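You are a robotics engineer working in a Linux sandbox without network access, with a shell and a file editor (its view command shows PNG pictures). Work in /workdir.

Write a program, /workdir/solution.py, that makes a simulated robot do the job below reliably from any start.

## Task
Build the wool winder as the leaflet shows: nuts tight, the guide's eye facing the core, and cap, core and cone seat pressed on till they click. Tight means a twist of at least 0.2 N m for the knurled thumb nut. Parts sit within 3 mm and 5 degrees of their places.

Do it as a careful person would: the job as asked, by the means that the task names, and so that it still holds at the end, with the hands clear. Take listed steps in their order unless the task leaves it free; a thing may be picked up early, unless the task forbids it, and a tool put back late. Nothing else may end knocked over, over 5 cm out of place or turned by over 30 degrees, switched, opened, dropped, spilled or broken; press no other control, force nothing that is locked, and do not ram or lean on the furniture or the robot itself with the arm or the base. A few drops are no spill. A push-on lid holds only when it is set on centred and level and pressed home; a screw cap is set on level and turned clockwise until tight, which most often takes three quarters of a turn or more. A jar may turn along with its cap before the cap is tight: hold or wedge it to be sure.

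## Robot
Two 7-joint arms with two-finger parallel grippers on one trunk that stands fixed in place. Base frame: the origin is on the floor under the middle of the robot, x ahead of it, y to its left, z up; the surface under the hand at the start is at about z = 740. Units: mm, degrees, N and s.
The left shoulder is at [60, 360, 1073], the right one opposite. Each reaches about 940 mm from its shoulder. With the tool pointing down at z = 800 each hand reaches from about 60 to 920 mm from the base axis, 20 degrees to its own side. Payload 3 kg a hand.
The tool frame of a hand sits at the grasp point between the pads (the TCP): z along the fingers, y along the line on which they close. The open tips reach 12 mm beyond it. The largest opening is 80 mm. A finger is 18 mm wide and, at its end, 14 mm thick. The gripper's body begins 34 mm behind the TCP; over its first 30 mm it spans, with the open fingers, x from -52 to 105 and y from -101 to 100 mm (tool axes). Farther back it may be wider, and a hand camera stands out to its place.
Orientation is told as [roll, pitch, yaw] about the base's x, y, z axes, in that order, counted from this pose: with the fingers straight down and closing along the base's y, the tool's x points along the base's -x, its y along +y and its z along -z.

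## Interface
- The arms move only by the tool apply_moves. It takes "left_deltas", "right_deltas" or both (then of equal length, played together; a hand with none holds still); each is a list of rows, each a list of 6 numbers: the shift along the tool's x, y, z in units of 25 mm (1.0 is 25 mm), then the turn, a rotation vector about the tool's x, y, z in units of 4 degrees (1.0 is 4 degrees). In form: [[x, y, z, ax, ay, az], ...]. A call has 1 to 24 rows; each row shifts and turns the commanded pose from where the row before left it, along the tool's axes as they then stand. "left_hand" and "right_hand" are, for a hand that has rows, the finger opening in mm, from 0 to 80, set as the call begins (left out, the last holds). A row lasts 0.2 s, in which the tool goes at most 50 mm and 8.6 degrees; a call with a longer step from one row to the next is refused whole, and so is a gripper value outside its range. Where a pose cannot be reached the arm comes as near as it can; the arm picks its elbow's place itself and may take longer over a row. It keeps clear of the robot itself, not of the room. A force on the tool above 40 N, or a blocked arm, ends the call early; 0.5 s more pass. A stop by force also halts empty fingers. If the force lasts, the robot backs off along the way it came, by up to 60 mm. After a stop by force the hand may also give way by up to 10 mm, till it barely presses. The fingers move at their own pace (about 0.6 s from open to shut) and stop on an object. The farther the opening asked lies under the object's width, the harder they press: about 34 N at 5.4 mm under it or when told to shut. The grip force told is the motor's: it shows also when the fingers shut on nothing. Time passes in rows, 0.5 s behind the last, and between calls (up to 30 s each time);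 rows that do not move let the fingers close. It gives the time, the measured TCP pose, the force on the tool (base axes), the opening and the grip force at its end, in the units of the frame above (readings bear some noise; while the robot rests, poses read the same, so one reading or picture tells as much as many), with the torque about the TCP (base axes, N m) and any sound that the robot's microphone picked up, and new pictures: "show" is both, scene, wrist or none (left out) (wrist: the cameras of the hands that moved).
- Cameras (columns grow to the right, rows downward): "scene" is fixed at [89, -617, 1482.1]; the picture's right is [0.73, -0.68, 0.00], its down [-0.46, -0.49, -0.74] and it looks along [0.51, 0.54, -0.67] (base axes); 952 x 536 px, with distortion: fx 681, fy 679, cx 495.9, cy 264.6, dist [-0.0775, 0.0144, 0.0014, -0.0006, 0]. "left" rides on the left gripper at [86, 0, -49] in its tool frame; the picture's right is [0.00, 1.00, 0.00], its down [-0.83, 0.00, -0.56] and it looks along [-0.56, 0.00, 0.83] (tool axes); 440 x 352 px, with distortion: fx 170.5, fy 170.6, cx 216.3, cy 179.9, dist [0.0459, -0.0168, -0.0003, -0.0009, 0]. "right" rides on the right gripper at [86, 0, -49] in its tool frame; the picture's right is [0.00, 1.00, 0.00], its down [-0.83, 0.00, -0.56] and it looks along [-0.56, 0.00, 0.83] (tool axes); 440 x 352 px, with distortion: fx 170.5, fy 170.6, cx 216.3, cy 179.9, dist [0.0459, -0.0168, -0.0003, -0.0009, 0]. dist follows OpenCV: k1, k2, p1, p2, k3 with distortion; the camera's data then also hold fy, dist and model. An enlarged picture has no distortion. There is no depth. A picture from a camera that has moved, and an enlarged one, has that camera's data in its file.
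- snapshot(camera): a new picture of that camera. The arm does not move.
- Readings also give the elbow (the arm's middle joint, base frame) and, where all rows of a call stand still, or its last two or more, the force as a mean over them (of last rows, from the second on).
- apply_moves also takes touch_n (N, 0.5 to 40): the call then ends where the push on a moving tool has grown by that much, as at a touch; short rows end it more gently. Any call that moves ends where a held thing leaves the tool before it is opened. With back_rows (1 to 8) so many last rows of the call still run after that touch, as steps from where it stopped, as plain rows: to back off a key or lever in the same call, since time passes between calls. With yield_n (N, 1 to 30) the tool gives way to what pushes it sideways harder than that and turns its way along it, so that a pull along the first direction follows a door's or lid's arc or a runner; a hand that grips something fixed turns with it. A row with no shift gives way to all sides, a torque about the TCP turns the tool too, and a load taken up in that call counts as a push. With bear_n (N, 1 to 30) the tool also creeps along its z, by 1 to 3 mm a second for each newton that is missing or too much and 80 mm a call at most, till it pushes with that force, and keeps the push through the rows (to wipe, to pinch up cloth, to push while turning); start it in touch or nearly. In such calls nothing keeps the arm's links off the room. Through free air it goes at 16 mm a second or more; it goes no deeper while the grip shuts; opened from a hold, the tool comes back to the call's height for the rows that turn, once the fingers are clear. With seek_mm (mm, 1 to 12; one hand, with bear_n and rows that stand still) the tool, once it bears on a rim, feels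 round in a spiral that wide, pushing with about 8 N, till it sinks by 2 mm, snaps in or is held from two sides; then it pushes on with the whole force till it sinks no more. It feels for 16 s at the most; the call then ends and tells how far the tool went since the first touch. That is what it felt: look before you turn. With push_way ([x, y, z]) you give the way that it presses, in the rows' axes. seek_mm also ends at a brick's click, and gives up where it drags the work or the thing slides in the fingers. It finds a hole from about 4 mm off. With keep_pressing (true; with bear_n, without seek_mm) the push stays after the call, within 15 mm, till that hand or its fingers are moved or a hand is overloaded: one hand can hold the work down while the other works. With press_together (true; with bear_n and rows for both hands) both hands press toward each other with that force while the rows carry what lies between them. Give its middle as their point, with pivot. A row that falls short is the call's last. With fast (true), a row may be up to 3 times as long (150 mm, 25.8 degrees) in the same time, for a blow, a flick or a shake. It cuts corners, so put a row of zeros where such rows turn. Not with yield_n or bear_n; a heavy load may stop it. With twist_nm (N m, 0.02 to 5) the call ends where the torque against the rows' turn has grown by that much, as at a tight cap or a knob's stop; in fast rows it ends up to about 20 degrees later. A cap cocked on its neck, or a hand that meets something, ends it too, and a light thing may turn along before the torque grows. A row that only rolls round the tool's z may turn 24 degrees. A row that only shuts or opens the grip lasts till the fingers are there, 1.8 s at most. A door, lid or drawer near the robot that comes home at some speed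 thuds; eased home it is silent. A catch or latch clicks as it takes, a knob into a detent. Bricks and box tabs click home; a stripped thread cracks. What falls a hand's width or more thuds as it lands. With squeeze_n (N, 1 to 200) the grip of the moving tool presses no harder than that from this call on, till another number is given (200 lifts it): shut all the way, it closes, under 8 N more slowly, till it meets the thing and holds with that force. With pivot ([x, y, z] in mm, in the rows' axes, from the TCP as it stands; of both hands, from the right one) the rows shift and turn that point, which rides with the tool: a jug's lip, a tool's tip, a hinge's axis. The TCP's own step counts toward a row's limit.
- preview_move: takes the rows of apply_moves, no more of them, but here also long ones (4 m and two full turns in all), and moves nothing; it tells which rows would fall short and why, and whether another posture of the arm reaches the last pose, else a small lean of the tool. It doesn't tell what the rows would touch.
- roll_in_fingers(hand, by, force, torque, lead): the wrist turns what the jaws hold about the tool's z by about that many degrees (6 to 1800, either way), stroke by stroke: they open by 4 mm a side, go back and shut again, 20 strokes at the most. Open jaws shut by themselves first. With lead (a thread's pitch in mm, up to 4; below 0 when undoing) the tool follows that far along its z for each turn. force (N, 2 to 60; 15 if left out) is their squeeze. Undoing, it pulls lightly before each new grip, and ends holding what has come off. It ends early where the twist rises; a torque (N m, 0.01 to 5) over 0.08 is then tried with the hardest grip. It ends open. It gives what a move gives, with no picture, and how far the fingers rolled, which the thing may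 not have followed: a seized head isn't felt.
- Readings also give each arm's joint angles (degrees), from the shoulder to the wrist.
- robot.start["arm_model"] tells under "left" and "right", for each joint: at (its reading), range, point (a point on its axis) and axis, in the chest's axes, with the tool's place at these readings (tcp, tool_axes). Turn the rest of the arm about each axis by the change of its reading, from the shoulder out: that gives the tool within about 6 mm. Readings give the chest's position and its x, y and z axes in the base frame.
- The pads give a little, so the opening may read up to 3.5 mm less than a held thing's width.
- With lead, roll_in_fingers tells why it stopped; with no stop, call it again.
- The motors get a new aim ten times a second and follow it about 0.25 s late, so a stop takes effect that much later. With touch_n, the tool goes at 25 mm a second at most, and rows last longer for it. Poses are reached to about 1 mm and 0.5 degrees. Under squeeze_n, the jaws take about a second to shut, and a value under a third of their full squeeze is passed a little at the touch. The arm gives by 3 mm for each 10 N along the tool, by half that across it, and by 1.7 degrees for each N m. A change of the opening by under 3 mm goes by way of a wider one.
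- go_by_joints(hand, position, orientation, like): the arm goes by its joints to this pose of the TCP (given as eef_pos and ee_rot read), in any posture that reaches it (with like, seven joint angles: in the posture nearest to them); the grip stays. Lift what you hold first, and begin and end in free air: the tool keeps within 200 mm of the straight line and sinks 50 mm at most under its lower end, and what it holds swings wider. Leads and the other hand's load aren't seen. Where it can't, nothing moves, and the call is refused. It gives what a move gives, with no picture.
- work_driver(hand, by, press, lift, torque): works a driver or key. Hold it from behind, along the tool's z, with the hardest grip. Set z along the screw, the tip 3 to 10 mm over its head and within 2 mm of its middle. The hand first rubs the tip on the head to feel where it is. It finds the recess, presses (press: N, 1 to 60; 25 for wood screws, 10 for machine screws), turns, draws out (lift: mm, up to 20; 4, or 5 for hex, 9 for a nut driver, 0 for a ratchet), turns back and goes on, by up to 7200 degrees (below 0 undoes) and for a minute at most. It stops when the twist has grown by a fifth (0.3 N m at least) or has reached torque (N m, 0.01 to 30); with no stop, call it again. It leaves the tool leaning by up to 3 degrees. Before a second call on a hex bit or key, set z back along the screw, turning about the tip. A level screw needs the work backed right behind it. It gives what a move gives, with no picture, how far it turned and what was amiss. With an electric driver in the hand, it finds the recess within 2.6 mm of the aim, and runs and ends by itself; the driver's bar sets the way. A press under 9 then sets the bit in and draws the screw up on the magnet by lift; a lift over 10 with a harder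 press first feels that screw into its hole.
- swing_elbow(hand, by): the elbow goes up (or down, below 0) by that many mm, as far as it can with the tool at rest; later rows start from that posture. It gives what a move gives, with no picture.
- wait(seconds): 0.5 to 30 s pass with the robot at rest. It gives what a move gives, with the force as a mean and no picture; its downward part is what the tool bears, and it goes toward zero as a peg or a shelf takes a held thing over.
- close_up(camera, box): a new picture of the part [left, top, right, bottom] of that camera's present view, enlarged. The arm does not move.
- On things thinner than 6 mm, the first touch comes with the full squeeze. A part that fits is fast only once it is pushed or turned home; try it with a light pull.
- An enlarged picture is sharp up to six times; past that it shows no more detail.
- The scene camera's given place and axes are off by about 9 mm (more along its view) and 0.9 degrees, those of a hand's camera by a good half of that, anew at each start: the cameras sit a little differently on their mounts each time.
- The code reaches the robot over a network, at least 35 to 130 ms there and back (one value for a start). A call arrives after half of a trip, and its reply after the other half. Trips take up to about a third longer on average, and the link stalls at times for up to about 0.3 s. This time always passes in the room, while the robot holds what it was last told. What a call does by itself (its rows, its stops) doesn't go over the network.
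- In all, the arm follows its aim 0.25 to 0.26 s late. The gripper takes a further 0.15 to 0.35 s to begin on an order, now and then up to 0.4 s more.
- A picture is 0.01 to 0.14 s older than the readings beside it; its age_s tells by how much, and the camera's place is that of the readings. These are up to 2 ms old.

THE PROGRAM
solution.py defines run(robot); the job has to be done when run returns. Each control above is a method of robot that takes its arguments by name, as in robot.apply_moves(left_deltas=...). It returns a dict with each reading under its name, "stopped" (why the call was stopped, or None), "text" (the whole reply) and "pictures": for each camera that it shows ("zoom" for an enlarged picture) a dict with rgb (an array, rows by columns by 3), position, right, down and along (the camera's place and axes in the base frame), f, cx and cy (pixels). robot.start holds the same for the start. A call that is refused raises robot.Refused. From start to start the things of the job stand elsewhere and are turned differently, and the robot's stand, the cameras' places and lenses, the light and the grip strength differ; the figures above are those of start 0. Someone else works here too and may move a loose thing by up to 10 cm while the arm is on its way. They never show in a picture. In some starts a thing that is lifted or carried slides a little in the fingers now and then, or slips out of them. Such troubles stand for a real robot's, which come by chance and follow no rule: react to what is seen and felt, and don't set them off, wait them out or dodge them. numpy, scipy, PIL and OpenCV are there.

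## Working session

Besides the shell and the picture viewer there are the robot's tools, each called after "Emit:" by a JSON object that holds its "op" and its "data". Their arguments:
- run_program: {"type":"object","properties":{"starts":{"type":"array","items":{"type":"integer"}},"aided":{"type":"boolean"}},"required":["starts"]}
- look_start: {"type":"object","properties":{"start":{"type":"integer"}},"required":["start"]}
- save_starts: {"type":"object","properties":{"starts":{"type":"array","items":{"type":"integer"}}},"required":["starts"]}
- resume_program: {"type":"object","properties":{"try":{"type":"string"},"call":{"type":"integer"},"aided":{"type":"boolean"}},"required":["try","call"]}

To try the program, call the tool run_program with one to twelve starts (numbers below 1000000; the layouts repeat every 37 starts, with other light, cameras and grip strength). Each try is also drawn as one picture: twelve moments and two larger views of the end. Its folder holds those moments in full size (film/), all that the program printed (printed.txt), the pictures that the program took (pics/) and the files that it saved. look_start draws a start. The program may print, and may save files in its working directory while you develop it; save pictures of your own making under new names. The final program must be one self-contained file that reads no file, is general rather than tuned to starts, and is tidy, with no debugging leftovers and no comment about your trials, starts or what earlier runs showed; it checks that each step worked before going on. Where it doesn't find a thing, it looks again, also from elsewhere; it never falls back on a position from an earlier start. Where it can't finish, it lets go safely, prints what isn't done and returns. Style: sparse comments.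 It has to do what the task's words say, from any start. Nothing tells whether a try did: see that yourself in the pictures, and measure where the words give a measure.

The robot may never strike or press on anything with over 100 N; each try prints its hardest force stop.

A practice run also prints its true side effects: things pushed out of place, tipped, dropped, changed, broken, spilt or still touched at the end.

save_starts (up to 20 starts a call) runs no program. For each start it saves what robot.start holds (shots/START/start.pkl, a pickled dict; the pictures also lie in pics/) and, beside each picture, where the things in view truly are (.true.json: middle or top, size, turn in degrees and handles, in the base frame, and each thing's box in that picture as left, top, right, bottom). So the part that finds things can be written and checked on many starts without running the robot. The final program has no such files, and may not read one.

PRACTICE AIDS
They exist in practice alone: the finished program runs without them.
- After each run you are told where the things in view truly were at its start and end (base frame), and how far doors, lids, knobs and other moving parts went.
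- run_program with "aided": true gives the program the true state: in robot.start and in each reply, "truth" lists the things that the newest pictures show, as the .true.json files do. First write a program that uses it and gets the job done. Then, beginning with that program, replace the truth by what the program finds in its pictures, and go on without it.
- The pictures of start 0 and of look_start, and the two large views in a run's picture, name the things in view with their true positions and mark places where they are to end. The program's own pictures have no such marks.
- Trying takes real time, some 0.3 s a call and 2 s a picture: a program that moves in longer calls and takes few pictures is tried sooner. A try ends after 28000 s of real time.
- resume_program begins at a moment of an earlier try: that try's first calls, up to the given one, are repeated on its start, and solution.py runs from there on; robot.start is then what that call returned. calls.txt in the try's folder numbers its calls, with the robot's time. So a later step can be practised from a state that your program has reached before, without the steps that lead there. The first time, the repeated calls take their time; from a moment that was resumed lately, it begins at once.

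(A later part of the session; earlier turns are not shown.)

```bash
cd /workdir/dev && sed -n 401,800p m_job.py
```

```text
        kind, tool = arm.load.kind, view.hand[1]
        pose, ways = tool @ arm.grip, tool.R.T[::2] * [[1], [not depth_known]]
        spreads = (0.4, 0.25, 0.1 if depth_known else 0.8, 0.3, 1.2, 1.5 if kind.round else 0.7)
        self.world.shade([view], arm.load)
        fits, expected = [], len(Edges(view, kind.shape, pose).points) + 1
        for tilt, radius in ((0, 0.8), (24, 9.0), (72, 16.0)):
            poses = [pose.turned(tool.R[:, 1] * a, tool.p) for a in range(-tilt, tilt + 1, 4)]
            found = refine([view], kind, snap(view, kind, poses, radius, ways), spreads, tool.R)
            toll = bool(tilt) * (0.06 + 0.005 * min(norm(turn_of(found.R @ pose.R.T)), 20))
            shown = min(1.2 * len(Edges(view, kind.shape, found).points) / expected, 1)
            fits.append((support([view], kind, found) * shown ** 0.5 - toll, found))
            fit, found = max(fits, key=by_first)
            if tilt and fit > 0.3 * kind.clarity:
                note('  load', [round(float(f), 2) for f, _ in fits], (found(kind.middle) - pose(kind.middle)) @ tool.R,
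                     turn_of(found.R @ pose.R.T) @ tool.R)
                arm.grip, arm.load.pose = tool.inv @ found, found
                return
        note('  load unseen', [round(float(f), 2) for f, _ in fits])

    def bring(self, arm, pose):
        """Moves the load to a pose nearby, making up for what the arm lacks."""
        tool = pose @ arm.grip.inv
        arm.go(tool, mm=20)
        for _ in range(2):
            if norm((arm.pose.p - tool.p)[:2]) > 0.45 or norm(turn_of(tool.R.T @ arm.pose.R)) > 0.5:
                arm.rebase()
                arm.go(tool)

    def lower(self, arm, height, force=7.0, step=4.0):
        """Lowers the load's middle to a height or till it touches; gives how much is left."""
        arm.go(arm.aim.raised(height - arm.load.centre[2]), mm=step, touch_n=force)
        return arm.load.centre[2] - height

    def let_go(self, arm, back=42.0):
        arm.load = None
        arm.pause(opening=arm.held_width + SLACK)
        above = arm.pose.raised(12 * (lean_of(arm.pose.R) < 35))
        arm.go([above, backed(above, back - above.inv(arm.pose.p)[2])], mm=16)

    def set_down(self, arm, goal=None):
        thing = arm.load
        goal = goal or Planner(self.world, thing).place(arm, self.free_spots(thing)) or thing.taken_from
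        self.world.travel(arm, goal.raised(15) @ arm.grip.inv)
        self.feel_load(arm, arm.look(thing.corners))
        self.bring(arm, goal.raised(10))
        self.lower(arm, goal(thing.kind.middle)[2] - 4, 4.0)
        note('set down', thing.kind.name, thing.centre)
        self.let_go(arm)
        thing.pose = goal.shifted((thing.centre - goal(thing.kind.middle)) * [1, 1, 0])

    def meet(self, arm, seconds, opening, apart=0.0):
        """Brings the hands face to face over the table; seconds are the other one's choices in this one's frame."""
        world, other, terrain, options = self.world, self.world.other(arm), self.world.terrain(), []
        cloud = thinned(np.r_[hand_cloud(arm.width), arm.grip(arm.load.kind.cloud)], 11)
        for second in seconds:
            both = np.r_[cloud, second(thinned(hand_cloud(80), 11))]
            facing = swing(unit(UP - second.axis), [0, -arm.sign, 0])
            for x, y, spin in itertools.product((430, 500, 570), (-100, 0, 100), range(0, 360, 30)):
                tool = Pose([x, y, TABLE], turn([0, spin, 0]) @ facing)
                wrists = [hand.wrist(pose.p, pose.R) for hand, pose in ((arm, tool), (other, tool @ second))]
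                tool = tool.raised(20 - terrain.gap(np.vstack([tool(both), *wrists]), True))
                tools = (tool, backed(tool @ second, apart))
                cost = sum(20 * hand.strain(pose.p, pose.R) + 12 * hand.effort(pose) + lean_of(pose.R)
                           for hand, pose in zip((arm, other), tools))
                options.append((cost + tool.p[2], tools))
        for cost, (tool, second) in sorted(options, key=by_first)[:40]:
            aside = [tool.shifted((0, 110 * arm.sign, 0))] * int(arm.sign * (arm.aim.p[1] - tool.p[1]) < 110)
            aside = [pose.raised(max(20 - terrain.gap(pose(cloud), True), 0)) for pose in aside]
            if np.isinf(cost) or not arm.would_reach(*aside, tool):
                continue
            for pose in aside:
                world.travel(arm, pose)
            if other.would_reach(backed(second, 60), second):
                note('meeting', tool.p, tool.axis, tool.R[:, 0], second.p, second.axis, second.R[:, 0], len(aside))
                world.travel(other, backed(second, 60 * bool(apart)), opening, alone=False)
                return world.travel(arm, tool, alone=False)
        raise Trouble('the hands cannot meet')

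    def hand_over(self, giver, move):
        """Turns a thing over by passing it to the other hand."""
        thing, taker = giver.load, move.arm
        self.meet(giver, [giver.grip @ move.grip.inv], move.width + SLACK, 40)
        self.feel_load(giver, giver.look(thing.corners))
        taker.rebase()
        taker.go(backed(thing.pose @ move.grip.inv, 28), mm=14)
        self.close_on(thing, move)
        self.let_go(giver, 90)

    # fitting

    def aim(self, arm, seat, goal, check=True):
        """Looks past the load at its seat and the parts there, and gives the pose in which it will fit."""
        world, thing, kind = self.world, arm.load, seat.kind
        tool = goal.raised(seat.entry + 11 - seat.height - seat.drop) @ arm.grip.inv
        way, spare = (world.base.pose.R[:, 1], 50) if kind is COVER else (unit(tool.R[:, 0] * [1, 1, 0]), 16)
        aside = tool.shifted(-way * (((goal(kind.corners) - goal.p) @ way).max() + spare))
        usable = np.isfinite(arm.strain(aside.p, aside.R)) and world.terrain().gap(
            aside(np.r_[hand_cloud(arm.width), arm.grip(kind.cloud)])) > 4
        world.travel(arm, aside if usable else tool)
        beneath = [other for other in self.seats if other.thing and not self.locked(other) and seat.covers(other)
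                   and (kind is COVER or other.at == seat.at)]
        top = self.spot(seat).raised(seat.entry - seat.height).p
        view = arm.look(np.r_[thing.corners, [top, top - 25 * UP] + [other.thing.centre for other in beneath]], 14)
        self.feel_load(arm, view)
        shift = np.zeros(3)
        if usable:
            world.shade([view], Thing(CAP, Pose(top)), [world.base])
            shift = refine([view], BASE, arm.base, (0.7, 0.7, 0.01, 0.001, 0.001, 0.001)).p - arm.base.p
        note('  base shift', usable, shift)
        if kind in KEYED:
            self.verify(view, self.seated(KEYED[kind][0]))
        doubtful = [other for other in beneath if check and (self.verify(view, other.thing) or 1) < DOUBTFUL]
        if doubtful:
            self.inspect(doubtful)
            return self.aim(arm, seat, goal, False)
        return self.nearest(seat, thing.pose).shifted(shift + arm.base.p - world.base.pose.p)

    def nearest(self, seat, pose):
        goal = min((goal for goal, _ in self.goals(seat)), key=lambda goal: norm(turn_of(goal.R.T @ pose.R)))
        free = seat.kind.round and seat.kind not in KEYED
        return Pose(goal.p, swing(pose.axis, goal.axis) @ pose.R) if free else goal

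    def verify(self, view, thing):
        """How well a picture shows a thing on its seat; None if it cannot tell."""
        kind = thing.kind
        view.blockers = []
        whole = len(Edges(view, kind.shape, thing.pose).points)
        self.world.shade([view], thing)
        if len(Edges(view, kind.shape, thing.pose).points) < max(20, 0.3 * whole):
            return None
        span = TOOTH[kind] - 1 if kind is WHITE_GEAR else kind.period if kind.round else 18  # its hexagon is too faint
        start = snap(view, kind, spins(kind, thing.pose, 1.5, span), 1.5)
        pose = refine([view], kind, start, (0.7, 0.7, 0.7, 0.2, 0.2, 3))
        fit = support([view], kind, pose) / kind.clarity
        note('  verify', kind.name, fit, pose.p - thing.pose.p, 'turn', wrap(pose.yaw - thing.pose.yaw))
        if fit > LIKELY:
            thing.pose = Pose(thing.pose.p, rot_z(pose.yaw - thing.pose.yaw) @ thing.pose.R)
        return fit

    def insert(self, arm, seat, goal):
        thing, kind = arm.load, seat.kind
        middle = goal(kind.middle)[2]
        self.bring(arm, goal.raised(seat.entry + 5 - seat.height - seat.drop))
        depth = {'screw': 8.0, 'press': 6.0}.get(seat.finish, 2.0)
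        step = KEYED[kind][1] if kind in KEYED else 0
        wiggles = iter(step * np.array([1, -2, 3, -4, 5]) / 6)
        for _ in range(9):
            left = self.lower(arm, middle - 1.5 * (not seat.drop)) - 1.5 * (not seat.drop)
            note('  lowered', left, 'force', arm.force, 'off', (thing.pose.p - goal.p)[:2])
            if left < depth:
                return
            arm.seek()
            before, left = left, thing.centre[2] - middle
            note('  sought', left, 'force', arm.force, 'off', (thing.pose.p - goal.p)[:2], arm.text.split('\n')[0][:150])
            if norm((thing.pose.p - goal.p)[:2]) > 5.8:
                break
            if left < depth:
                return
            if left > before - 1.5:
                angle = next(wiggles, None) if step and left < 14 else None
                if angle is None:
                    break
                arm.go([arm.pose.raised(3), goal.raised(left + 3).turned(UP * (wrap(thing.pose.yaw - goal.yaw) + angle))
                        @ arm.grip.inv])
        arm.go(arm.pose.raised(seat.entry + 12 - seat.height - left), mm=10)
        raise Trouble(f'the {kind.name} did not go on')

    def plug(self, arm, seat, goal):
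        """Feels for the guide's socket with light touches, since a push would slide its eye in the fingers."""
        thing, depth = arm.load, seat.entry - seat.height
        for offset in PROBES:
            self.bring(arm, goal.raised(depth + 6).shifted(arm.aim.R[:, :2] @ offset))
            left = self.lower(arm, goal(GUIDE.middle)[2] - 1.5, 4.0, 1.1) - 1.5
            note('  plug', offset, left, 'force', arm.force, 'off', (thing.pose.p - goal.p)[:2])
            if left < 5 and norm((thing.pose.p - goal.p)[:2]) < 6:
                return
            on_rim = abs(left - depth) < 5
            arm.grip = arm.pose.inv @ thing.pose.raised((depth - left) * on_rim)
            arm.go(arm.aim.raised(max(depth - left, 0) + 6), mm=10)
            self.feel_load(arm, arm.look(thing.corners), on_rim)
        raise Trouble('the yarn guide did not go in')

    def fit(self, seat):
        thing = self.loose(seat.kind)
        move = self.take(thing, seat)
        if move is None:
            return
        arm, goal = move.arm, move.goal
        if move.then:
            self.hand_over(arm, move.then)
            arm = move.then.arm
            goal = Planner(self.world, thing).place(arm, self.goals(seat)) if seat.kind is GUIDE else None
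        if not goal or not (move.seat or move.then):
            return self.set_down(arm, goal)
        if seat.kind is PLATTER:
            self.read_socket(arm)
            goal = self.nearest(seat, goal @ move.grip.inv @ arm.grip)
        goal = self.aim(arm, seat, goal)
        clicks = arm.clicks
        (self.plug if seat.kind is GUIDE else self.insert)(arm, seat, goal)
        for _ in range(3 * (seat.kind is COVER)):  # one end may hang on its stud's shoulder
            arm.seek()
            note('  settled', thing.centre[2] - goal(COVER.middle)[2], arm.text.split('\n')[0][:150])
            if thing.centre[2] - goal(COVER.middle)[2] < 1:
                break
        above = thing.centre[2] - goal(seat.kind.middle)[2] if seat.finish else -seat.drop
        turned = wrap(thing.pose.yaw - goal.yaw) * (seat.kind not in (COVER, GUIDE))
        self.let_go(arm)
        thing.pose, thing.seat, seat.thing = goal.raised(above).turned(UP * turned), seat, thing
        seat.done = seat.finish is None or seat.finish == 'press' and arm.clicks > clicks
        if (self.verify(arm.look(thing.corners), thing) or 0) < SURE:
            self.inspect([seat])

    def inspect(self, seats):
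        """Looks, from several sides if need be, whether the parts on these seats are there."""
        views = []
        for thing in [seat.thing for seat in seats if seat.thing]:
            fits, own = [self.verify(view, thing) for view in views if view.scale(thing.centre) > 2.5], []
            while max(fits := list(filter(None, fits)), default=0) < SURE and len(own) < (3 if fits else 1):
                own.append(self.world.visit(thing.centre, 160, 60, seen_from=own, pitches=(20, 35, 0), thing=thing))
                fits.append(self.verify(own[-1], thing))
            views += own
            if fits and max(fits) < SURE and np.mean(fits) < LIKELY:
                self.forget(thing)
                raise Trouble(f'the {thing.kind.name} is not on its seat')

    def read_socket(self, arm):
        """Shows the platter's underside to the other hand, to learn how its hexagon is turned."""
        other, thing, upright = self.world.other(arm), arm.load, arm.aim
        turns = [arm.grip.R @ rot_z(a) @ turn([0, 16, 0]) for a in range(0, 360, 90)]
        self.meet(arm, [Pose(arm.grip.p - R @ (170 * LENS.axis + LENS.p), R) for R in turns], 80)
        view = other.look(thing.corners, 6)
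        pose = refine([view], PLATTER, snap(view, PLATTER, [thing.pose], 8.0, view.pose.R.T[:2]), (2, 2, 2, 3, 3, 3))
        turns = spins(SOCKET_RIM, pose, 1.0)
        fits = [support([view], SOCKET_RIM, snap(view, SOCKET_RIM, [p], 1.0, view.pose.R.T[:2])) for p in turns]
        pose = refine([view], SOCKET_RIM, turns[int(np.argmax(fits))], (1, 1, 1, 2, 2, 2))
        note('socket', support([view], PLATTER, pose), max(fits), np.median(fits), pose.p - thing.pose.p)
        arm.grip = arm.grip @ Pose(R=rot_z((thing.pose.inv @ pose).yaw))
        self.world.park(other)
        self.world.travel(arm, Pose(arm.aim.p, upright.R))

    def press(self, seat):
        """Presses a part home with the shut fingertips."""
        world, thing = self.world, seat.thing
        home = self.spot(seat).p
        arm, tool = self.fingertips(world.terrain(thing), [home + UP * thing.kind.height], 4)
        world.travel(arm, tool.raised(thing.pose.p[2] - home[2] + 8), 0)
        arm.pause(opening=0)
        clicks = arm.clicks
        for force in (30, 38):
            arm.go(tool.raised(-14), mm=1.5, touch_n=force)
            above = arm.pose.p[2] - tool.p[2]
            note('  pressed', above, arm.force, [x for x in arm.text.split('\n') if 'heard' in x])
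            arm.go(tool.raised(30), mm=20)
            if above < -3:
                self.forget(thing)
                raise Trouble(f'the {thing.kind.name} is not on its seat')
            if arm.clicks > clicks:
                break
        if arm.clicks <= clicks and above > 2:
            raise Trouble(f'the {thing.kind.name} did not click')
        thing.pose, seat.done = Pose(home, thing.pose.R), True

    def sweep(self, seat):
        """The arm that can turn farthest on a nut in one stroke, and the turns between which it can."""
        terrain, options, yaws = self.world.terrain(), [], np.arange(-180, 180, 4)
        tools = [pointing_down(self.spot(seat).p + UP * NUT_GRIP, yaw) for yaw in yaws]
        clear = np.array([terrain.gap(np.r_[tool.shifted((5, 5, 0))(HAND_CLOUD), tool.shifted((-5, 5, 0))(HAND_CLOUD),
                                            tool.shifted((0, -7, 0))(HAND_CLOUD)]) > 4 for tool in tools])
        for arm in self.world.arms:
            free = clear & (arm.strain(*stacked(tools)) < 2.2)
            for ok, run in itertools.groupby((arm.sign * arm.posture(*stacked(tools))[1]).argsort(), free.__getitem__):
                run = list(run)
                if ok:
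                    span = 4 * len(run) - 4
                    options.append((span - 12 * arm.effort(tools[run[-1]]), arm, yaws[run[-1]], span))
        return max(options, key=by_first)[1:]

    def screw(self, seat):
        """Runs a nut down in long strokes with a light grip, and tries it with the hardest where it gets stiff."""
        thing, (arm, yaw, span) = seat.thing, self.sweep(seat)
        note('screw', arm.side, yaw, span, thing.pose.p - self.spot(seat).p)
        width, home, strokes = NUT.holds[0].width, self.spot(seat), int(3400 / span)

        def turn_back():
            turned = wrap(yaw - arm.pose.yaw + 10) + 170
            thing.pose = thing.pose.raised(-min(turned / 360, thing.pose.p[2] - home.p[2]))
            note('  stroke', turned, 'z', arm.pose.p[2] - TABLE - NUT_GRIP, 'w', arm.width, arm.force, arm.torque, arm.stopped)
            arm.pause(opening=width + 7, squeeze_n=200)
            arm.roll(-turned)
            arm.go(pointing_down(thing.pose.p + UP * NUT_GRIP, yaw))

        self.world.travel(arm, pointing_down(thing.pose.p + UP * (NUT_GRIP + 25), yaw), width + SLACK)
        arm.go(arm.aim.raised(-25), mm=5, touch_n=10)
        for stroke in range(strokes):
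            arm.pause(opening=0, squeeze_n=12)
            arm.go(arm.aim.raised(-span / 360))
            running = arm.roll(span, twist_nm=0.1)
            turn_back()
            for torque in TIGHT * (not running or stroke == strokes - 1):
                if arm.tighten(min(span, 100), torque):
                    arm.go(backed(arm.pose, 42), mm=20)
                    thing.pose, seat.done = home, True
                    return
                turn_back()
        raise Trouble('the nut is not tight yet')

    def recover(self, trouble):
        """Frees the hands after a step that went wrong."""
        for arm in self.world.arms:
            arm.rebase()
            if arm.load and isinstance(trouble, Slipped):
                thing, arm.load = arm.load, None
                self.forget(thing)
            if not arm.load and self.world.terrain().gap(arm.pose(hand_cloud(arm.width)), True) < 20:
                arm.go(backed(arm.pose, 45), mm=15)
        if isinstance(trouble, Blocked):
            for arm in self.world.arms:
                high = arm.pose.raised(max(TABLE + 270 - arm.pose.p[2], 0))
                arm.go([high, high.shifted((min(640 - high.p[0], 0), 0, 0))], mm=30)
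                arm.unwind()

    def step(self):
        """Does the next thing that the job needs; tells whether there was any."""
        world = self.world
        clicks, self.clicks = self.clicks, sum(arm.clicks for arm in world.arms)
        for seat in self.seats:
            seat.done &= seat.finish != 'press' or self.clicks >= clicks  # a pop: one of them has come loose
        holding = [arm for arm in world.arms if arm.load]
        seat = next((seat for seat in self.seats if not seat.done), None)
        wound = [arm for arm in world.arms if arm.wound and norm(arm.pose.p - arm.park.p) > 40]
        if not world.surveyed:
            world.survey(self.tries)
        elif holding:
            self.set_down(holding[0])
        elif wound:
            world.park(wound[0])
        elif self.lost and world.lacks(self.lost.kind):
            thing, self.lost = self.lost, None
            world.search(thing.kind, near=thing.centre)
        elif seat is None:
            self.inspect([seat for seat in self.seats if not self.locked(seat)])
            for arm in world.arms:
                world.park(arm)
            return False
        elif seat.thing:
            getattr(self, seat.finish)(seat)
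        elif above := [other for other in self.seats if other.thing and other.covers(seat)]:
            self.put_aside(above[-1].thing)
        else:
            self.fit(seat)
        return True

    def locked(self, seat):
        return any((other.finish == 'screw' and other.thing or other.finish and other.done)
                   and (other is seat or other.covers(seat)) for other in self.seats)

    def build(self):
        trouble, record = None, 0
        while self.tries < PATIENCE:
            try:
                if trouble:
                    self.recover(trouble)
                trouble = None
                if not self.step():
                    return
            except self.failures as error:
                trouble = error
                note('TROUBLE', repr(trouble), [(a.side, a.pose.p, a.stopped) for a in self.world.arms])
            done = sum(seat.done for seat in self.seats)
            self.tries, record = (0, done) if done > record else (self.tries + 1, record)
        self.give_up(trouble)

    def give_up(self, trouble):
        with contextlib.suppress(*self.failures):
            self.recover(trouble)
        for arm in self.world.arms:
            with contextlib.suppress(*self.failures):
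                if arm.load:
                    self.set_down(arm)
            with contextlib.suppress(*self.failures):
                if arm.load:
                    self.lower(arm, TABLE, 4.0)
                    self.let_go(arm)
                self.world.park(arm)
        left = [seat.kind.name for seat in self.seats if not seat.done]
        print(f'Stopped: {trouble or "too many steps"}. Not done:', ', '.join(left) or 'the last check')


def run(robot):
    Job(robot).build()
```

```bash
cd /workdir/dev && awk -F'[][ ]' '$2>=300 && $2<=470' ../runs/034_start151/notes.txt | cut -c1-230 | sed -E 's/ +/ /g' | head -70
```

```text
[302 541s] study ((crank 0.8)) [ 419.93 -220.06 763.61] [-0.33 -0.21 0.92]
[305 550s] examine crank ((crank 0.71)) [ 0.01 -0.73 0.32]
[305 550s] grasp left crank tcp in part [ 0. -0. 19.] lean 16.44 roll (619.18 67.56) q7 82.7
[308 554s] shut 28.2 error [0.13 0.01 0.32] force [-0.2 0. -0.7]
[310 559s] load (0.68 0.63) [-0.22 0.21 0.06] [-0.04 -0.24 0.63]
[310 559s] base shift True [-0. -0.34 0. ]
[310 559s] verify white gear 0.64 [0.46 0.57 0.01] turn 0.07
[314 564s] lowered 13.16 force [-0.2 -1.2 0. ] off [-0.11 0.56]
[315 568s] sought 12.95 force [1.9 0. 0.2] off [-0.62 0.85] clock: 568.5
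[317 571s] lowered 12.9 force [-0.3 0.6 0.1] off [0.05 1. ]
[318 577s] sought 12.87 force [ 1. 0.3 -0.3] off [-0.31 0.59] clock: 577.1
[320 579s] lowered 13.03 force [ 0.3 0.4 -0.4] off [-0.15 0.56]
[321 585s] sought 13.0 force [1.1 0.1 0.8] off [-0.32 0.78] clock: 585.3
[323 588s] lowered 12.99 force [ 1.2 -0.5 0.3] off [-0.4 0.79]
[324 594s] sought 12.88 force [ 0.9 0.5 -0.9] off [-0.74 0.83] clock: 594.4
[326 597s] lowered 12.71 force [-0.4 1.2 0.5] off [0.12 0.43]
[327 603s] sought 12.81 force [ 1.1 -0.4 0.3] off [-0.28 0.67] clock: 602.9
[329 606s] lowered 12.6 force [ 0.2 0.3 -0.7] off [-0.22 0.63]
[330 612s] sought 12.51 force [ 1.7 0.9 -0.9] off [-0.62 0.9 ] clock: 612.5
[331 614s] TROUBLE Trouble('the crank did not go on') ((left [621.2 251.3 851.2] None) (right [ 430.4 -479. 1029.3] None))
[333 617s] load (0.43 0.49) [-2.18 0.64 1.88] [-0.21 -1.25 0.09]
[336 620s] set down crank [419.92 219.53 763.1 ]
[338 623s] == fit crank
[342 628s] study ((crank 0.78)) [420.31 221.76 763.78] [-0.19 0.34 0.92]
[344 634s] examine crank ((crank 0.72)) [-0.07 -0.14 0.07]
[344 634s] grasp left crank tcp in part [-0. 0. 22.] lean 7.17 roll (314.34 -44.65) q7 -72.3
[348 639s] shut 28.4 error [-0.73 0.52 0.09] force [-0.5 -0.9 -1.3]
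[349 642s] TROUBLE Slipped('the crank left the fingers') ((left [621.6 181.1 851.9] stopped in row 10 (left hand): the held thing left the tool; the commanded pose is now the measured one) (right [ 430.4 -479. 1029.3] None))
[350 645s] search crank 0
[356 653s] study ((crank 0.69)) [570.55 207.35 764.75] [0.48 0.88 0.02]
[357 660s] == fit crank
[359 666s] examine crank ((crank 0.66)) [-0.09 0.11 -0.15]
[359 666s] grasp left crank tcp in part [44.3 10. 36. ] lean 18.62 roll (401.6 -85.66) q7 -127.3
[362 672s] shut 18.4 error [ 0.11 -1. -0.51] force [-0.1 0.2 1. ]
[364 672s] meeting [430. 0. 897.62] [ 0.48 -0.79 -0.37] [-0.63 -0.61 0.48] [393.08 -31.98 870.11] [ 0.48 0.79 -0.37] [0.21 0.3 0.93] 0
[368 684s] load (0.36 0.35) [ 0.48 -0.49 1.34] [-0.13 0.38 0.08]
[371 689s] shut 0.1 error [-0.45 -1.9 -0.18] force [-1.7 -6.5 4. ]
[372 692s] TROUBLE Trouble('the fingers did not get the crank') ((left [429.6 -0.6 896.7] None) (right [409.3 -5.7 855.2] None))
[373 693s] TROUBLE Blocked('the right arm did not get through') ((left [429.6 -0.6 896.7] None) (right [411.9 -4.3 871.8] stopped in row 2 (right hand): the force on the tool passed its limit at 40 N (the readings are from after
[379 711s] load (0.37 0.44) [-3.88 0.04 4.59] [-0.01 0.04 0.05]
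[383 715s] set down crank [572.82 206.97 764.58]
[385 718s] == fit crank
[389 724s] study ((crank 0.74)) [571.04 207.34 764.86] [0.49 0.87 0.03]
[391 732s] examine crank ((crank 0.68)) [ 0.03 0.04 -0.01]
[391 732s] grasp left crank tcp in part [44.3 10. 36. ] lean 18.57 roll (402.55 -86.49) q7 -60.4
[394 737s] shut 18.4 error [ 0.74 0.1 -0.38] force [-0.2 -0.1 -0.6]
[396 737s] meeting [430. 0. 898.1] [ 0.48 -0.79 -0.37] [-0.63 -0.61 0.48] [393.71 -30.65 870.11] [ 0.48 0.79 -0.37] [0.21 0.3 0.93] 0
[400 751s] load (0.25 0.23 0.37) [-8.28 0.15 13.49] [ 0.09 11.03 0.07]
[402 754s] TROUBLE Trouble('the arm met something at the crank') ((left [432.3 -0.1 897.6] None) (right [397.9 -43. 870.3] None))
[406 766s] load (0.18 0.47) [ 6.52 -0.12 -5.33] [ 0.16 -5.15 -0.64]
[410 770s] set down crank [572.12 207.94 762.15]
[412 773s] == fit crank
[416 778s] study ((crank 0.69)) [569.94 209.09 764.96] [0.55 0.84 0.03]
[418 786s] examine crank ((crank 0.68)) [ 0.04 0.1 -0.39]
[418 786s] grasp left crank tcp in part [44.3 10. 36. ] lean 18.8 roll (398.7 -90.78) q7 -143.0
[421 792s] shut 18.4 error [-0.55 -0.9 0.56] force [0.2 0.7 0.1]
[423 792s] meeting [430. 0. 898.06] [ 0.48 -0.79 -0.37] [-0.63 -0.61 0.48] [393.65 -32.47 870.11] [ 0.48 0.79 -0.37] [0.21 0.3 0.93] 0
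[427 804s] load (0.82 0.65) [ 0.11 -0.95 0.51] [-0.36 -0.36 0.19]
[430 809s] shut 27.9 error [-0.5 0.54 -0.39] force [-0.3 -0.3 -0.1]
[435 823s] load (0.65 0.59) [ 0.41 0.13 -0.23] [-0.27 -0.5 -0.83]
[439 827s] set down crank [380.32 159.97 763.79]
[442 833s] unwind right (121.1 32.5 -140.4 149.5 23.5 59.0 -36.8)
[443 839s] == fit crank
[448 851s] study ((crank 0.74)) [381.84 159.32 764.03] [-0.4 0.02 0.92]
[451 860s] examine crank ((crank 0.61)) [ 0.2 0.21 -0.06]
[451 860s] grasp left crank tcp in part [-0. 0. 22.] lean 7.41 roll (307.97 35.92) q7 61.9
[454 864s] shut 28.3 error [ 0.64 -0.07 0.42] force [ 0.4 0.9 -0.5]
[456 868s] load (0.64 0.55) [ 0.6 0.54 -1.14] [-0.08 0.47 0.03]
[456 868s] base shift True [ 0. -0.27 0. ]
[456 868s] verify white gear 0.7 [ 0.36 0.47 -0. ] turn -3.26
```

```bash
cd /workdir/dev && awk -F'[][ ]' '$2>=415 && $2<=445' ../runs/034_start62/notes.txt | cut -c1-230 | sed -E 's/ +/ /g' | head -20; echo; awk -F'[][ ]' '$2>=385 && $2<=430' ../runs/034_start396/notes.txt | cut -c1-260 | sed -E 's/ +/ /g' | head -30
```

```text
[418 743s] lowered 14.13 force [ 0. 0.5 -0.6] off [ 0.81 -0.53]
[419 749s] sought -0.06 force [-0.1 -0.7 -0.6] off [2.69 2.1 ] clock: 749.4
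[422 752s] verify tension spring 0.79 [0.58 1.38 0.16] turn -0.0
[422 752s] == fit thumb nut
[424 755s] examine thumb nut ((thumb nut 0.87)) [-1.16 1.35 0. ]
[424 755s] grasp right thumb nut tcp in part [ 0. 0. 17.2] lean 0.0 roll (654.19 13.12) q7 12.6
[426 758s] TROUBLE Trouble('the arm met something at the thumb nut') ((left [ 431. 484.7 1030.2] None) (right [701.6 -10.9 757.5] None))
[427 760s] == fit thumb nut
[429 764s] examine thumb nut ((thumb nut 0.73)) [ 0.35 -1.25 -0.01]
[429 764s] grasp right thumb nut tcp in part [ 0. 0. 15.2] lean 0.0 roll (654.24 -91.98) q7 -82.5
[432 768s] shut 25.9 error [ 0.6 -0.83 0.04] force [ 1.2 -0.4 0.8]
[434 771s] load (0.7 0.59) [-0.71 1.11 -0.31] [ 0.27 -0.34 0. ]
[434 771s] base shift False [0. 0. 0.]
[434 771s] verify tension disc 0.81 [-0.38 -0.08 -0.01] turn -0.0
[434 771s] verify tension disc 0.84 [-0.02 -0.06 0.33] turn 0.0
[434 771s] verify tension spring 0.81 [0.85 1.09 0.42] turn -0.0
[438 775s] lowered 15.56 force [-0.6 0.3 1.4] off [ 0.01 -0.87]
[439 778s] sought 6.47 force [-0.6 0.3 -0.4] off [0.12 0.84] clock: 778.1
[442 780s] verify thumb nut 0.64 [-0.07 -0.08 -0.07] turn -0.0
[442 780s] == screw thumb nut

[387 642s] verify tension disc 0.82 [0.37 0.2 0.61] turn -0.0
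[387 642s] == fit tension spring
[391 646s] examine tension spring ((spacer 0.12) (axle cap 0.25) (tension spring 0.49)) [-0.25 0.65 -0.06]
[393 646s] grasp right tension spring tcp in part [-0. -0. 19.] lean 24.0 roll (707.64 -28.15) q7 -12.0
[396 650s] shut 12.1 error [-1.48 -0.36 -0.87] force [ 0.6 -0.5 -0.3]
[398 654s] load (0.37 0.39) [1.5 0.06 0.55] [-0.17 12.18 0.1 ]
[398 654s] base shift True [0.06 0.46 0. ]
[398 654s] verify tension disc 0.82 [-1.75 1.06 0.11] turn 0.0
[398 654s] verify tension disc 0.75 [ 0.1 -0.34 0.5 ] turn -0.0
[402 658s] lowered 15.04 force [ 0.3 -0.1 1.5] off [ 0.44 -0.62]
[403 664s] sought 14.44 force [ 0.5 0. -0.7] off [ 2.46 -0.64] clock: 664.5
[404 666s] TROUBLE Trouble('the tension spring did not go on') ((left [ 430.7 482.5 1024.7] None) (right [606.7 -37. 845.4] None))
[406 669s] load (0.52 0.48) [-0.33 0.06 -1.2 ] [ 0.09 0.34 -0.07]
[410 673s] set down tension spring [831.01 -0.52 750.4 ]
[412 676s] == fit tension spring
[416 677s] examine tension spring ((tension spring 0.49)) [ 0.18 2.12 -0.05]
[418 677s] grasp right tension spring tcp in part [-0. -0. 19.] lean 24.0 roll (709.35 -28.07) q7 -9.6
[421 681s] shut 12.4 error [1.4 0.6 0.18] force [0. 0.9 0. ]
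[423 685s] load (0.38 0.43) [ 0.4 0.15 -0.5 ] [-0.36 9.35 0.19]
[423 685s] base shift True [-0.19 -0.11 0. ]
[423 685s] verify tension disc 0.77 [-1.93 1.1 0.02] turn -0.0
[423 685s] verify tension disc 0.8 [-0.17 -0.37 0.54] turn -0.0
[427 690s] lowered 9.35 force [ 3.3 1.8 -0.5] off [ 0.68 -0.25]
[428 697s] sought 0.34 force [-0.4 0.5 0.1] off [ 3.01 -0.49] clock: 697.3
```

```bash
cd /workdir/dev && awk -F'[][ ]' '$2>=456 && $2<=472' ../runs/034_start151/notes.txt | cut -c1-200 | sed -E 's/ +/ /g' | head -12; awk -F'[][ ]' '$2>=36 && $2<=62' ../runs/034_start151/notes.txt | cut -c1-200 | sed -E 's/ +/ /g' | head -24; grep -h -A6 "grasp .* crank" ../runs/03[04]*/notes.txt | grep -E "grasp|lowered|sought" | cut -c1-130 | sed -E 's/ +/ /g' | head -70
```

```text
[456 868s] load (0.64 0.55) [ 0.6 0.54 -1.14] [-0.08 0.47 0.03]
[456 868s] base shift True [ 0. -0.27 0. ]
[456 868s] verify white gear 0.7 [ 0.36 0.47 -0. ] turn -3.26
[458 872s] lowered 13.48 force [-0.2 0.6 -0.1] off [0.55 0.09]
[459 881s] sought 1.65 force [2.1 0.4 0.6] off [0.12 0.35] clock: 881.1
[462 884s] verify crank 0.67 [-0.2 0.2 1.16] turn 0.11
[462 884s] == fit platter
[465 891s] examine platter ((platter 0.73)) [-0.64 0.68 0.01]
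[465 891s] grasp right platter tcp in part [ 0. 0. 35.] lean 0.0 roll (400.55 -13.48) q7 -2.9
[468 895s] shut 21.5 error [1.27 0.24 0.38] force [-0.1 -0.6 -1.2]
[471 899s] meeting [ 500. -100. 904.08] [ 0.02 0.99 -0.14] [-0.81 0.1 0.57] [499.36 27.43 903.6 ] [ 0.02 -0.99 -0.14] [ 0.17 0.14 -0.98] 1
[36 56s] study ((crank 0.74)) [613.26 -21.47 773.46] [0.22 0.16 0.96]
[36 56s] == fit white gear
[38 62s] examine white gear ((white gear 0.81)) [ 0.85 -0.23 0.08]
[38 62s] grasp left white gear tcp in part [ 0. 0. 33.] lean 0.0 roll (614.63 -48.65) q7 -30.7
[41 67s] shut 21.1 error [ 0.49 -0.95 0.53] force [-0.4 0.5 -0.3]
[42 69s] TROUBLE Slipped('the white gear left the fingers') ((left [673.3 213.8 852.4] stopped in row 8 (left hand): the held thing left the tool; the commanded pose is now the measured one) (right [ 
[42 69s] search white gear 0
[44 70s] == fit white gear
[46 73s] examine white gear ((white gear 0.84)) [ 0.21 -0.1 0.17]
[46 73s] grasp left white gear tcp in part [ 0. 0. 33.] lean 0.0 roll (606.55 -35.11) q7 -18.1
[49 77s] shut 20.7 error [0.17 0.48 1.65] force [-0.2 0.1 0.3]
[51 80s] load (0.66 0.59) [ 0.27 -0.65 0.46] [-0.16 0.03 0.05]
[51 80s] base shift True [-0.43 -0.27 -0. ]
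[53 85s] lowered -0.4 force [ 1.9 -1.8 2.3] off [ 0.17 -0.12]
[56 88s] verify white gear 0.8 [0.54 0.09 0.07] turn -0.08
[56 88s] == fit yellow gear
[58 91s] examine yellow gear ((yellow gear 0.8)) [ 0.37 0.48 -0.05]
[58 91s] grasp left yellow gear tcp in part [ 0. 0. 25.] lean 0.0 roll (419.01 -40.55) q7 -22.5
[61 95s] shut 17.2 error [ 0.18 0.01 -2.25] force [-0.6 0.2 -0.3]
[264 454s] grasp right crank tcp in part [ 0. 0. 19.] lean 15.24 roll (682.36 42.58) q7 40.4
[273 469s] lowered 0.19 force [-1.9 -1.8 4. ] off [0.36 0.45]
[260 466s] grasp right crank tcp in part [ 0. 0. 19.] lean 15.29 roll (444.42 28.22) q7 34.2
[270 483s] lowered -0.14 force [-0.6 0.4 2.7] off [-0.16 1.31]
[257 453s] grasp right crank tcp in part [-0. 0. 22.] lean 0.41 roll (601.85 -19.42) q7 -25.0
[267 469s] lowered 11.91 force [-0.6 -0.5 0.5] off [-1.09 0.25]
[268 473s] sought 12.1 force [0.5 2. 0.5] off [-1.13 -0.31] clock: 473.3
[277 499s] grasp left crank tcp in part [-0. -0. 22.] lean 8.59 roll (681.43 38.26) q7 38.4
[286 513s] lowered -0.25 force [ 0.4 -2. 1.9] off [ 0.55 -1.04]
[275 486s] grasp right crank tcp in part [-1.04 3.86 4. ] lean 3.28 roll (564.81 -153.71) q7 -144.9
[305 539s] grasp right crank tcp in part [ 0. 0. 19.] lean 15.45 roll (456.0 -64.88) q7 -35.4
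[314 551s] lowered 11.81 force [-0.8 -1.2 -0.5] off [0. 0.17]
[315 557s] sought 0.19 force [0.7 0. 0.8] off [ 0.04 -0.19] clock: 557.3
[273 469s] grasp right crank tcp in part [-0. -4. 4.] lean 8.09 roll (605.95 -23.68) q7 -14.8
[304 529s] grasp left crank tcp in part [ 0. 0. 19.] lean 13.96 roll (460.21 -15.93) q7 -10.7
[313 542s] lowered 12.62 force [0.3 0.2 0.8] off [ 0.56 -0.09]
[314 547s] sought 12.26 force [ 1.4 -0.4 0.7] off [0.19 0.32] clock: 546.7
[263 450s] grasp right crank tcp in part [-0. 0. 22.] lean 8.77 roll (481.23 -12.37) q7 6.8
[273 465s] lowered 20.7 force [-1.4 -1.3 -1.5] off [-0.27 -0.15]
[274 474s] sought 1.2 force [ 0.9 1.1 -0.5] off [-0.07 -0.8 ] clock: 474.1
[262 488s] grasp right crank tcp in part [-0. -0. 19.] lean 12.86 roll (660.52 -34.64) q7 -34.6
[271 503s] lowered 20.63 force [-1.4 -0.4 0.2] off [0.56 0.72]
[272 510s] sought 0.46 force [-0.4 -0.6 0.3] off [-0.06 0.85] clock: 509.7
[268 461s] grasp right crank tcp in part [ 0. -0. 19.] lean 15.92 roll (381.46 -72.65) q7 -93.2
[276 474s] lowered 20.52 force [-0.5 -0.4 0.3] off [0.21 0.51]
[277 482s] sought 0.62 force [0.7 1.1 1. ] off [-0.29 0.32] clock: 482.4
[260 466s] grasp right crank tcp in part [-0. -0. 19.] lean 12.38 roll (466.59 -44.85) q7 -39.9
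[270 481s] lowered 11.7 force [1. 0.4 0. ] off [ 0.15 -0.31]
[271 486s] sought -0.63 force [-0.2 -0.3 1.2] off [ 0.53 -0.38] clock: 485.8
[275 465s] grasp right crank tcp in part [-0. 0. 22.] lean 8.31 roll (620.07 -100.88) q7 -87.4
[284 477s] lowered 20.57 force [-0.5 -1.4 -0.3] off [0.94 0.75]
[285 480s] sought 0.34 force [-0.5 0.1 0.1] off [0.63 0.42] clock: 480.4
[259 452s] grasp left crank tcp in part [-0. -0. 22.] lean 9.99 roll (583.16 35.86) q7 38.8
[274 490s] grasp left crank tcp in part [0. 0. 4.] lean 8.01 roll (628.75 -1.49) q7 15.6
[305 550s] grasp left crank tcp in part [ 0. -0. 19.] lean 16.44 roll (619.18 67.56) q7 82.7
[314 564s] lowered 13.16 force [-0.2 -1.2 0. ] off [-0.11 0.56]
[315 568s] sought 12.95 force [1.9 0. 0.2] off [-0.62 0.85] clock: 568.5
[344 634s] grasp left crank tcp in part [-0. 0. 22.] lean 7.17 roll (314.34 -44.65) q7 -72.3
[359 666s] grasp left crank tcp in part [44.3 10. 36. ] lean 18.62 roll (401.6 -85.66) q7 -127.3
[391 732s] grasp left crank tcp in part [44.3 10. 36. ] lean 18.57 roll (402.55 -86.49) q7 -60.4
[418 786s] grasp left crank tcp in part [44.3 10. 36. ] lean 18.8 roll (398.7 -90.78) q7 -143.0
[451 860s] grasp left crank tcp in part [-0. 0. 22.] lean 7.41 roll (307.97 35.92) q7 61.9
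[458 872s] lowered 13.48 force [-0.2 0.6 -0.1] off [0.55 0.09]
[459 881s] sought 1.65 force [2.1 0.4 0.6] off [0.12 0.35] clock: 881.1
[257 473s] grasp right crank tcp in part [-0. -0. 22.] lean 9.32 roll (680.54 -45.57) q7 -47.2
[266 487s] lowered 12.98 force [-1.1 -0.1 -0.5] off [-0.78 0.01]
[267 492s] sought 12.7 force [ 0.3 -0.5 -1.5] off [-1.23 0.36] clock: 492.2
[274 471s] grasp right crank tcp in part [ 0. 0. 19.] lean 15.44 roll (515.44 1.19) q7 12.3
[283 486s] lowered 0.7 force [-0.7 -1.4 3.4] off [0.23 0.92]
[283 478s] grasp right crank tcp in part [-0. 0. 22.] lean 8.93 roll (618.73 -100.41) q7 -77.4
[292 492s] lowered 0.67 force [ 1.7 -2.6 0.9] off [0.04 0.26]
[259 452s] grasp left crank tcp in part [-0. -0. 22.] lean 10.44 roll (583.23 35.53) q7 40.5
[268 466s] lowered 13.12 force [0.2 1.1 0.3] off [-0.38 -0.04]
[269 474s] sought 1.08 force [1.1 0.4 1.4] off [-0.66 -0.49] clock: 473.5
[262 478s] grasp right crank tcp in part [-0. -0. 19.] lean 12.63 roll (661.28 -34.76) q7 -22.2
[270 492s] lowered 20.51 force [ 0.6 -0.5 0.3] off [ 0.28 -0.1 ]
[271 499s] sought 0.95 force [ 1.2 -0.3 -0.3] off [ 0.08 -0.46] clock: 499.3
[259 494s] grasp right crank tcp in part [ 0. -0. 19.] lean 15.48 roll (365.19 -74.97) q7 -31.5
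[268 508s] lowered 0.06 force [ 0.1 -0.2 1.3] off [0.11 0.06]
[278 489s] grasp right crank tcp in part [ 0. -0. 19.] lean 15.27 roll (382.58 -73.24) q7 -92.1
[286 504s] lowered 0.74 force [ 0.8 -0.2 -0.3] off [0.62 0.28]
[260 459s] grasp right crank tcp in part [-0. -0. 19.] lean 12.72 roll (467.93 -44.14) q7 -21.9
[268 472s] lowered 0.66 force [0.9 2.6 4.7] off [-0.88 0.23]
[251 442s] grasp right crank tcp in part [ 0. -0. 19.] lean 15.22 roll (382.55 -73.56) q7 -29.1
[261 458s] lowered 0.04 force [ 0.6 -0.5 3.4] off [0.9 0.49]
[292 559s] grasp right crank tcp in part [ 0. -0. 19.] lean 15.82 roll (381.94 -72.83) q7 -90.8
[302 576s] lowered 0.96 force [-0.1 -0.5 0.6] off [0.13 0.32]
[263 483s] grasp right crank tcp in part [-0. 0. 22.] lean 8.69 roll (477.34 -11.68) q7 -8.3
[273 501s] lowered 21.29 force [ 0.3 -0.1 -0.2] off [-0.35 0.01]
[274 508s] sought 1.14 force [0.4 1.2 1.3] off [-0.27 -0.35] clock: 508.3
```

```bash
cd /workdir/dev && cat pics.py; cat dbg.py | head -60; ls ../runs/034_start151/pics | awk -F_ '{print $1}' | tr '\n' ' ' | cut -c1-900
```

```text
"pics.py run call call ... -> /tmp/a.png"
from dbg import *
L=calls(sys.argv[1]);ims=[]
idx=[]
for a in sys.argv[2:]:
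    lo,_,hi=a.partition('-');idx+=[i for i in range(int(lo),int(hi or lo)+1) if L[i][0]=='close_up']
for i in idx:
    im=cv2.resize(opened(L[i][2])['pictures']['zoom']['rgb'][...,::-1],(330,264),interpolation=cv2.INTER_AREA).copy()
    cv2.putText(im,str(i),(4,18),0,.6,(0,255,255),2);ims.append(im)
while len(ims)%5 and len(ims)>5: ims.append(ims[0]*0)
cv2.imwrite('/tmp/a.png',np.vstack([np.hstack(ims[i:i+5]) for i in range(0,len(ims),5)]))
import pickle,sys,time,glob
from sol import *
from mont import mont
np.set_printoptions(precision=2,suppress=True,linewidth=170)
PAL=dict(table=(90,140,90),plain=(255,255,255),blue=(255,80,0),teal=(255,255,0),green=(0,255,0),yellow=(0,255,255),red=(0,0,255),wood=(0,120,200))
def labels(v):
    n,t=v.sorted[:2];im=np.zeros(v.rgb.shape,np.uint8)
    for k,c in PAL.items():im[n==COLOURS.index(k)]=c
    im[(n==2)&(t<.62)]=(0,0,0);return im
def draw(v,items,z=1,im=None):
    im=cv2.resize(v.rgb[...,::-1] if im is None else im,None,fx=z,fy=z,interpolation=cv2.INTER_CUBIC)
    for shape,pose in items:
        e=Edges(v,shape,pose)
        for p in e.pixels: cv2.circle(im,tuple((((p+.5)*z-.5)*8).astype(int)),8,(255,0,255),-1,cv2.LINE_AA,3)
    return im
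def load(run): return pickle.load(open(glob.glob(f'/workdir/runs/{run}')[0]+'/log.pkl','rb'))
def calls(run):
    f=open(sorted(glob.glob(f'/workdir/runs/{run}'))[-1]+'/log.pkl','rb');out=[]
    while True:
        try: out.append(pickle.load(f))
        except Exception: return out
def opened(r):
    r=dict(r);r['pictures']={n:{**p,'rgb':cv2.imdecode(p['rgb'],1)} for n,p in r['pictures'].items()};return r
class End(BaseException): pass
class Replay:
    replayed=True
    class Refused(Exception):pass
    def __init__(s,run,stop=10**9):
        s.L=calls(run);s.start=opened(s.L[0][2]);s.n=0;s.clock=0;s.stop=stop
    def __getattr__(s,name):
        def call(**k):
            s.n+=1
            if s.n>=min(len(s.L),s.stop): raise End()
            if name=='preview_move' and s.L[s.n][0]!=name: s.n-=1;return {'text':''}
            while s.L[s.n][0]!=name and (name=='close_up' or s.L[s.n][0]=='preview_move'): s.n+=1
            if s.L[s.n][0]!=name:
                s.n-=1;m=s.n
                while s.L[m][0] not in('apply_moves','start'):m-=1
                return opened(s.L[m][2])
            r=s.L[s.n][2];s.clock=r.get('clock',s.clock);return opened(r)
        return call
NAMES={'large white gear':WHITE_GEAR,'yellow gear':YELLOW_GEAR,'small orange gear':ORANGE_GEAR,'black spacer':SPACER,'gear cover':COVER,'red crank':CRANK,'black platter':PLATTER,'yarn guide':GUIDE,'white tension disc':DISC,'tension spring':SPRING,'black axle cap':CAP,'teal core':CORE,'knurled thumb nut':NUT}
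def truths(L):
    out=[]
    for n,k,r in L:
        for t in r.get('truth') or []:
            kind=NAMES.get(t['name'],CONE if 'cone' in t['name'] else None)
            if kind and not any(k is kind and norm(c-t['centre'])<3 for k,c,_ in out): out.append((kind,np.array(t['centre']),t))
    return out
def compare(w,L):
    T=truths(L);bad=[];err=[]
    for kind,c,t in T:
        x=min(w.parts(),key=lambda x:norm(x.centre-c));d=norm(x.centre-c)
        if x.kind is not kind: bad.append(f'{kind.name} as {x.kind.name}'+str({k.name[:9]:round(float(v),2) for k,v in x.scores.items()}))
        if d>(7 if kind is CRANK else 3.5): bad.append(f'{kind.name}{c} off {d:.0f}')
        elif kind is not CRANK: err.append(d)
    print(len(T),'true',len(w.parts()),'found; mean err %.2f max %.2f'%(np.mean(err),np.max(err)),'min score',np.round(min(t.scores[t.kind] or 9 for t in w.parts()),2),bad)

import sol
_h=open('/workdir/dev/hook.py').read();exec(_h[_h.index('_KINDS = '):_h.index('def _saving')])
000 000 000 000 000 000 002 002 003 003 005 005 006 006 010 010 011 011 013 013 014 014 018 018 021 021 023 023 026 026 030 030 033 033 035 035 038 038 040 040 045 045 048 048 055 055 057 057 064 064 070 070 073 073 079 079 085 085 087 087 094 094 103 103 105 105 111 111 118 118 120 120 126 126 133 133 135 135 141 141 152 152 154 154 160 160 167 167 228 228 233 233 241 241 300 300 307 307 309 309 313 313 316 316 326 326 335 335 344 344 346 346 349 349 355 355 379 379 386 386 389 389 391 391 399 399 401 401 403 403 407 407 416 416 428 428 436 436 438 438 440 440 450 450 456 456 464 464 466 466 468 468 478 478 486 486 497 497 500 500 503 503 508 508 515 515 518 518 527 527 531 531 537 537 541 541 546 546 554 554 556 556 561 561 567 567 569 569 574 574 581 581 583 583 588 588 594 594 596 596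 601 601 607 607 609 609 615 615 622 622 746 746 751 751 758 758 760 760 765 765 772 772 774 774 
```

```bash
cd /workdir/dev && export OMP_NUM_THREADS=1 OPENBLAS_NUM_THREADS=1; python pics.py 034_start151 305 310 333 359 368 379 400 406 427 456
```

```text
(no output)
```

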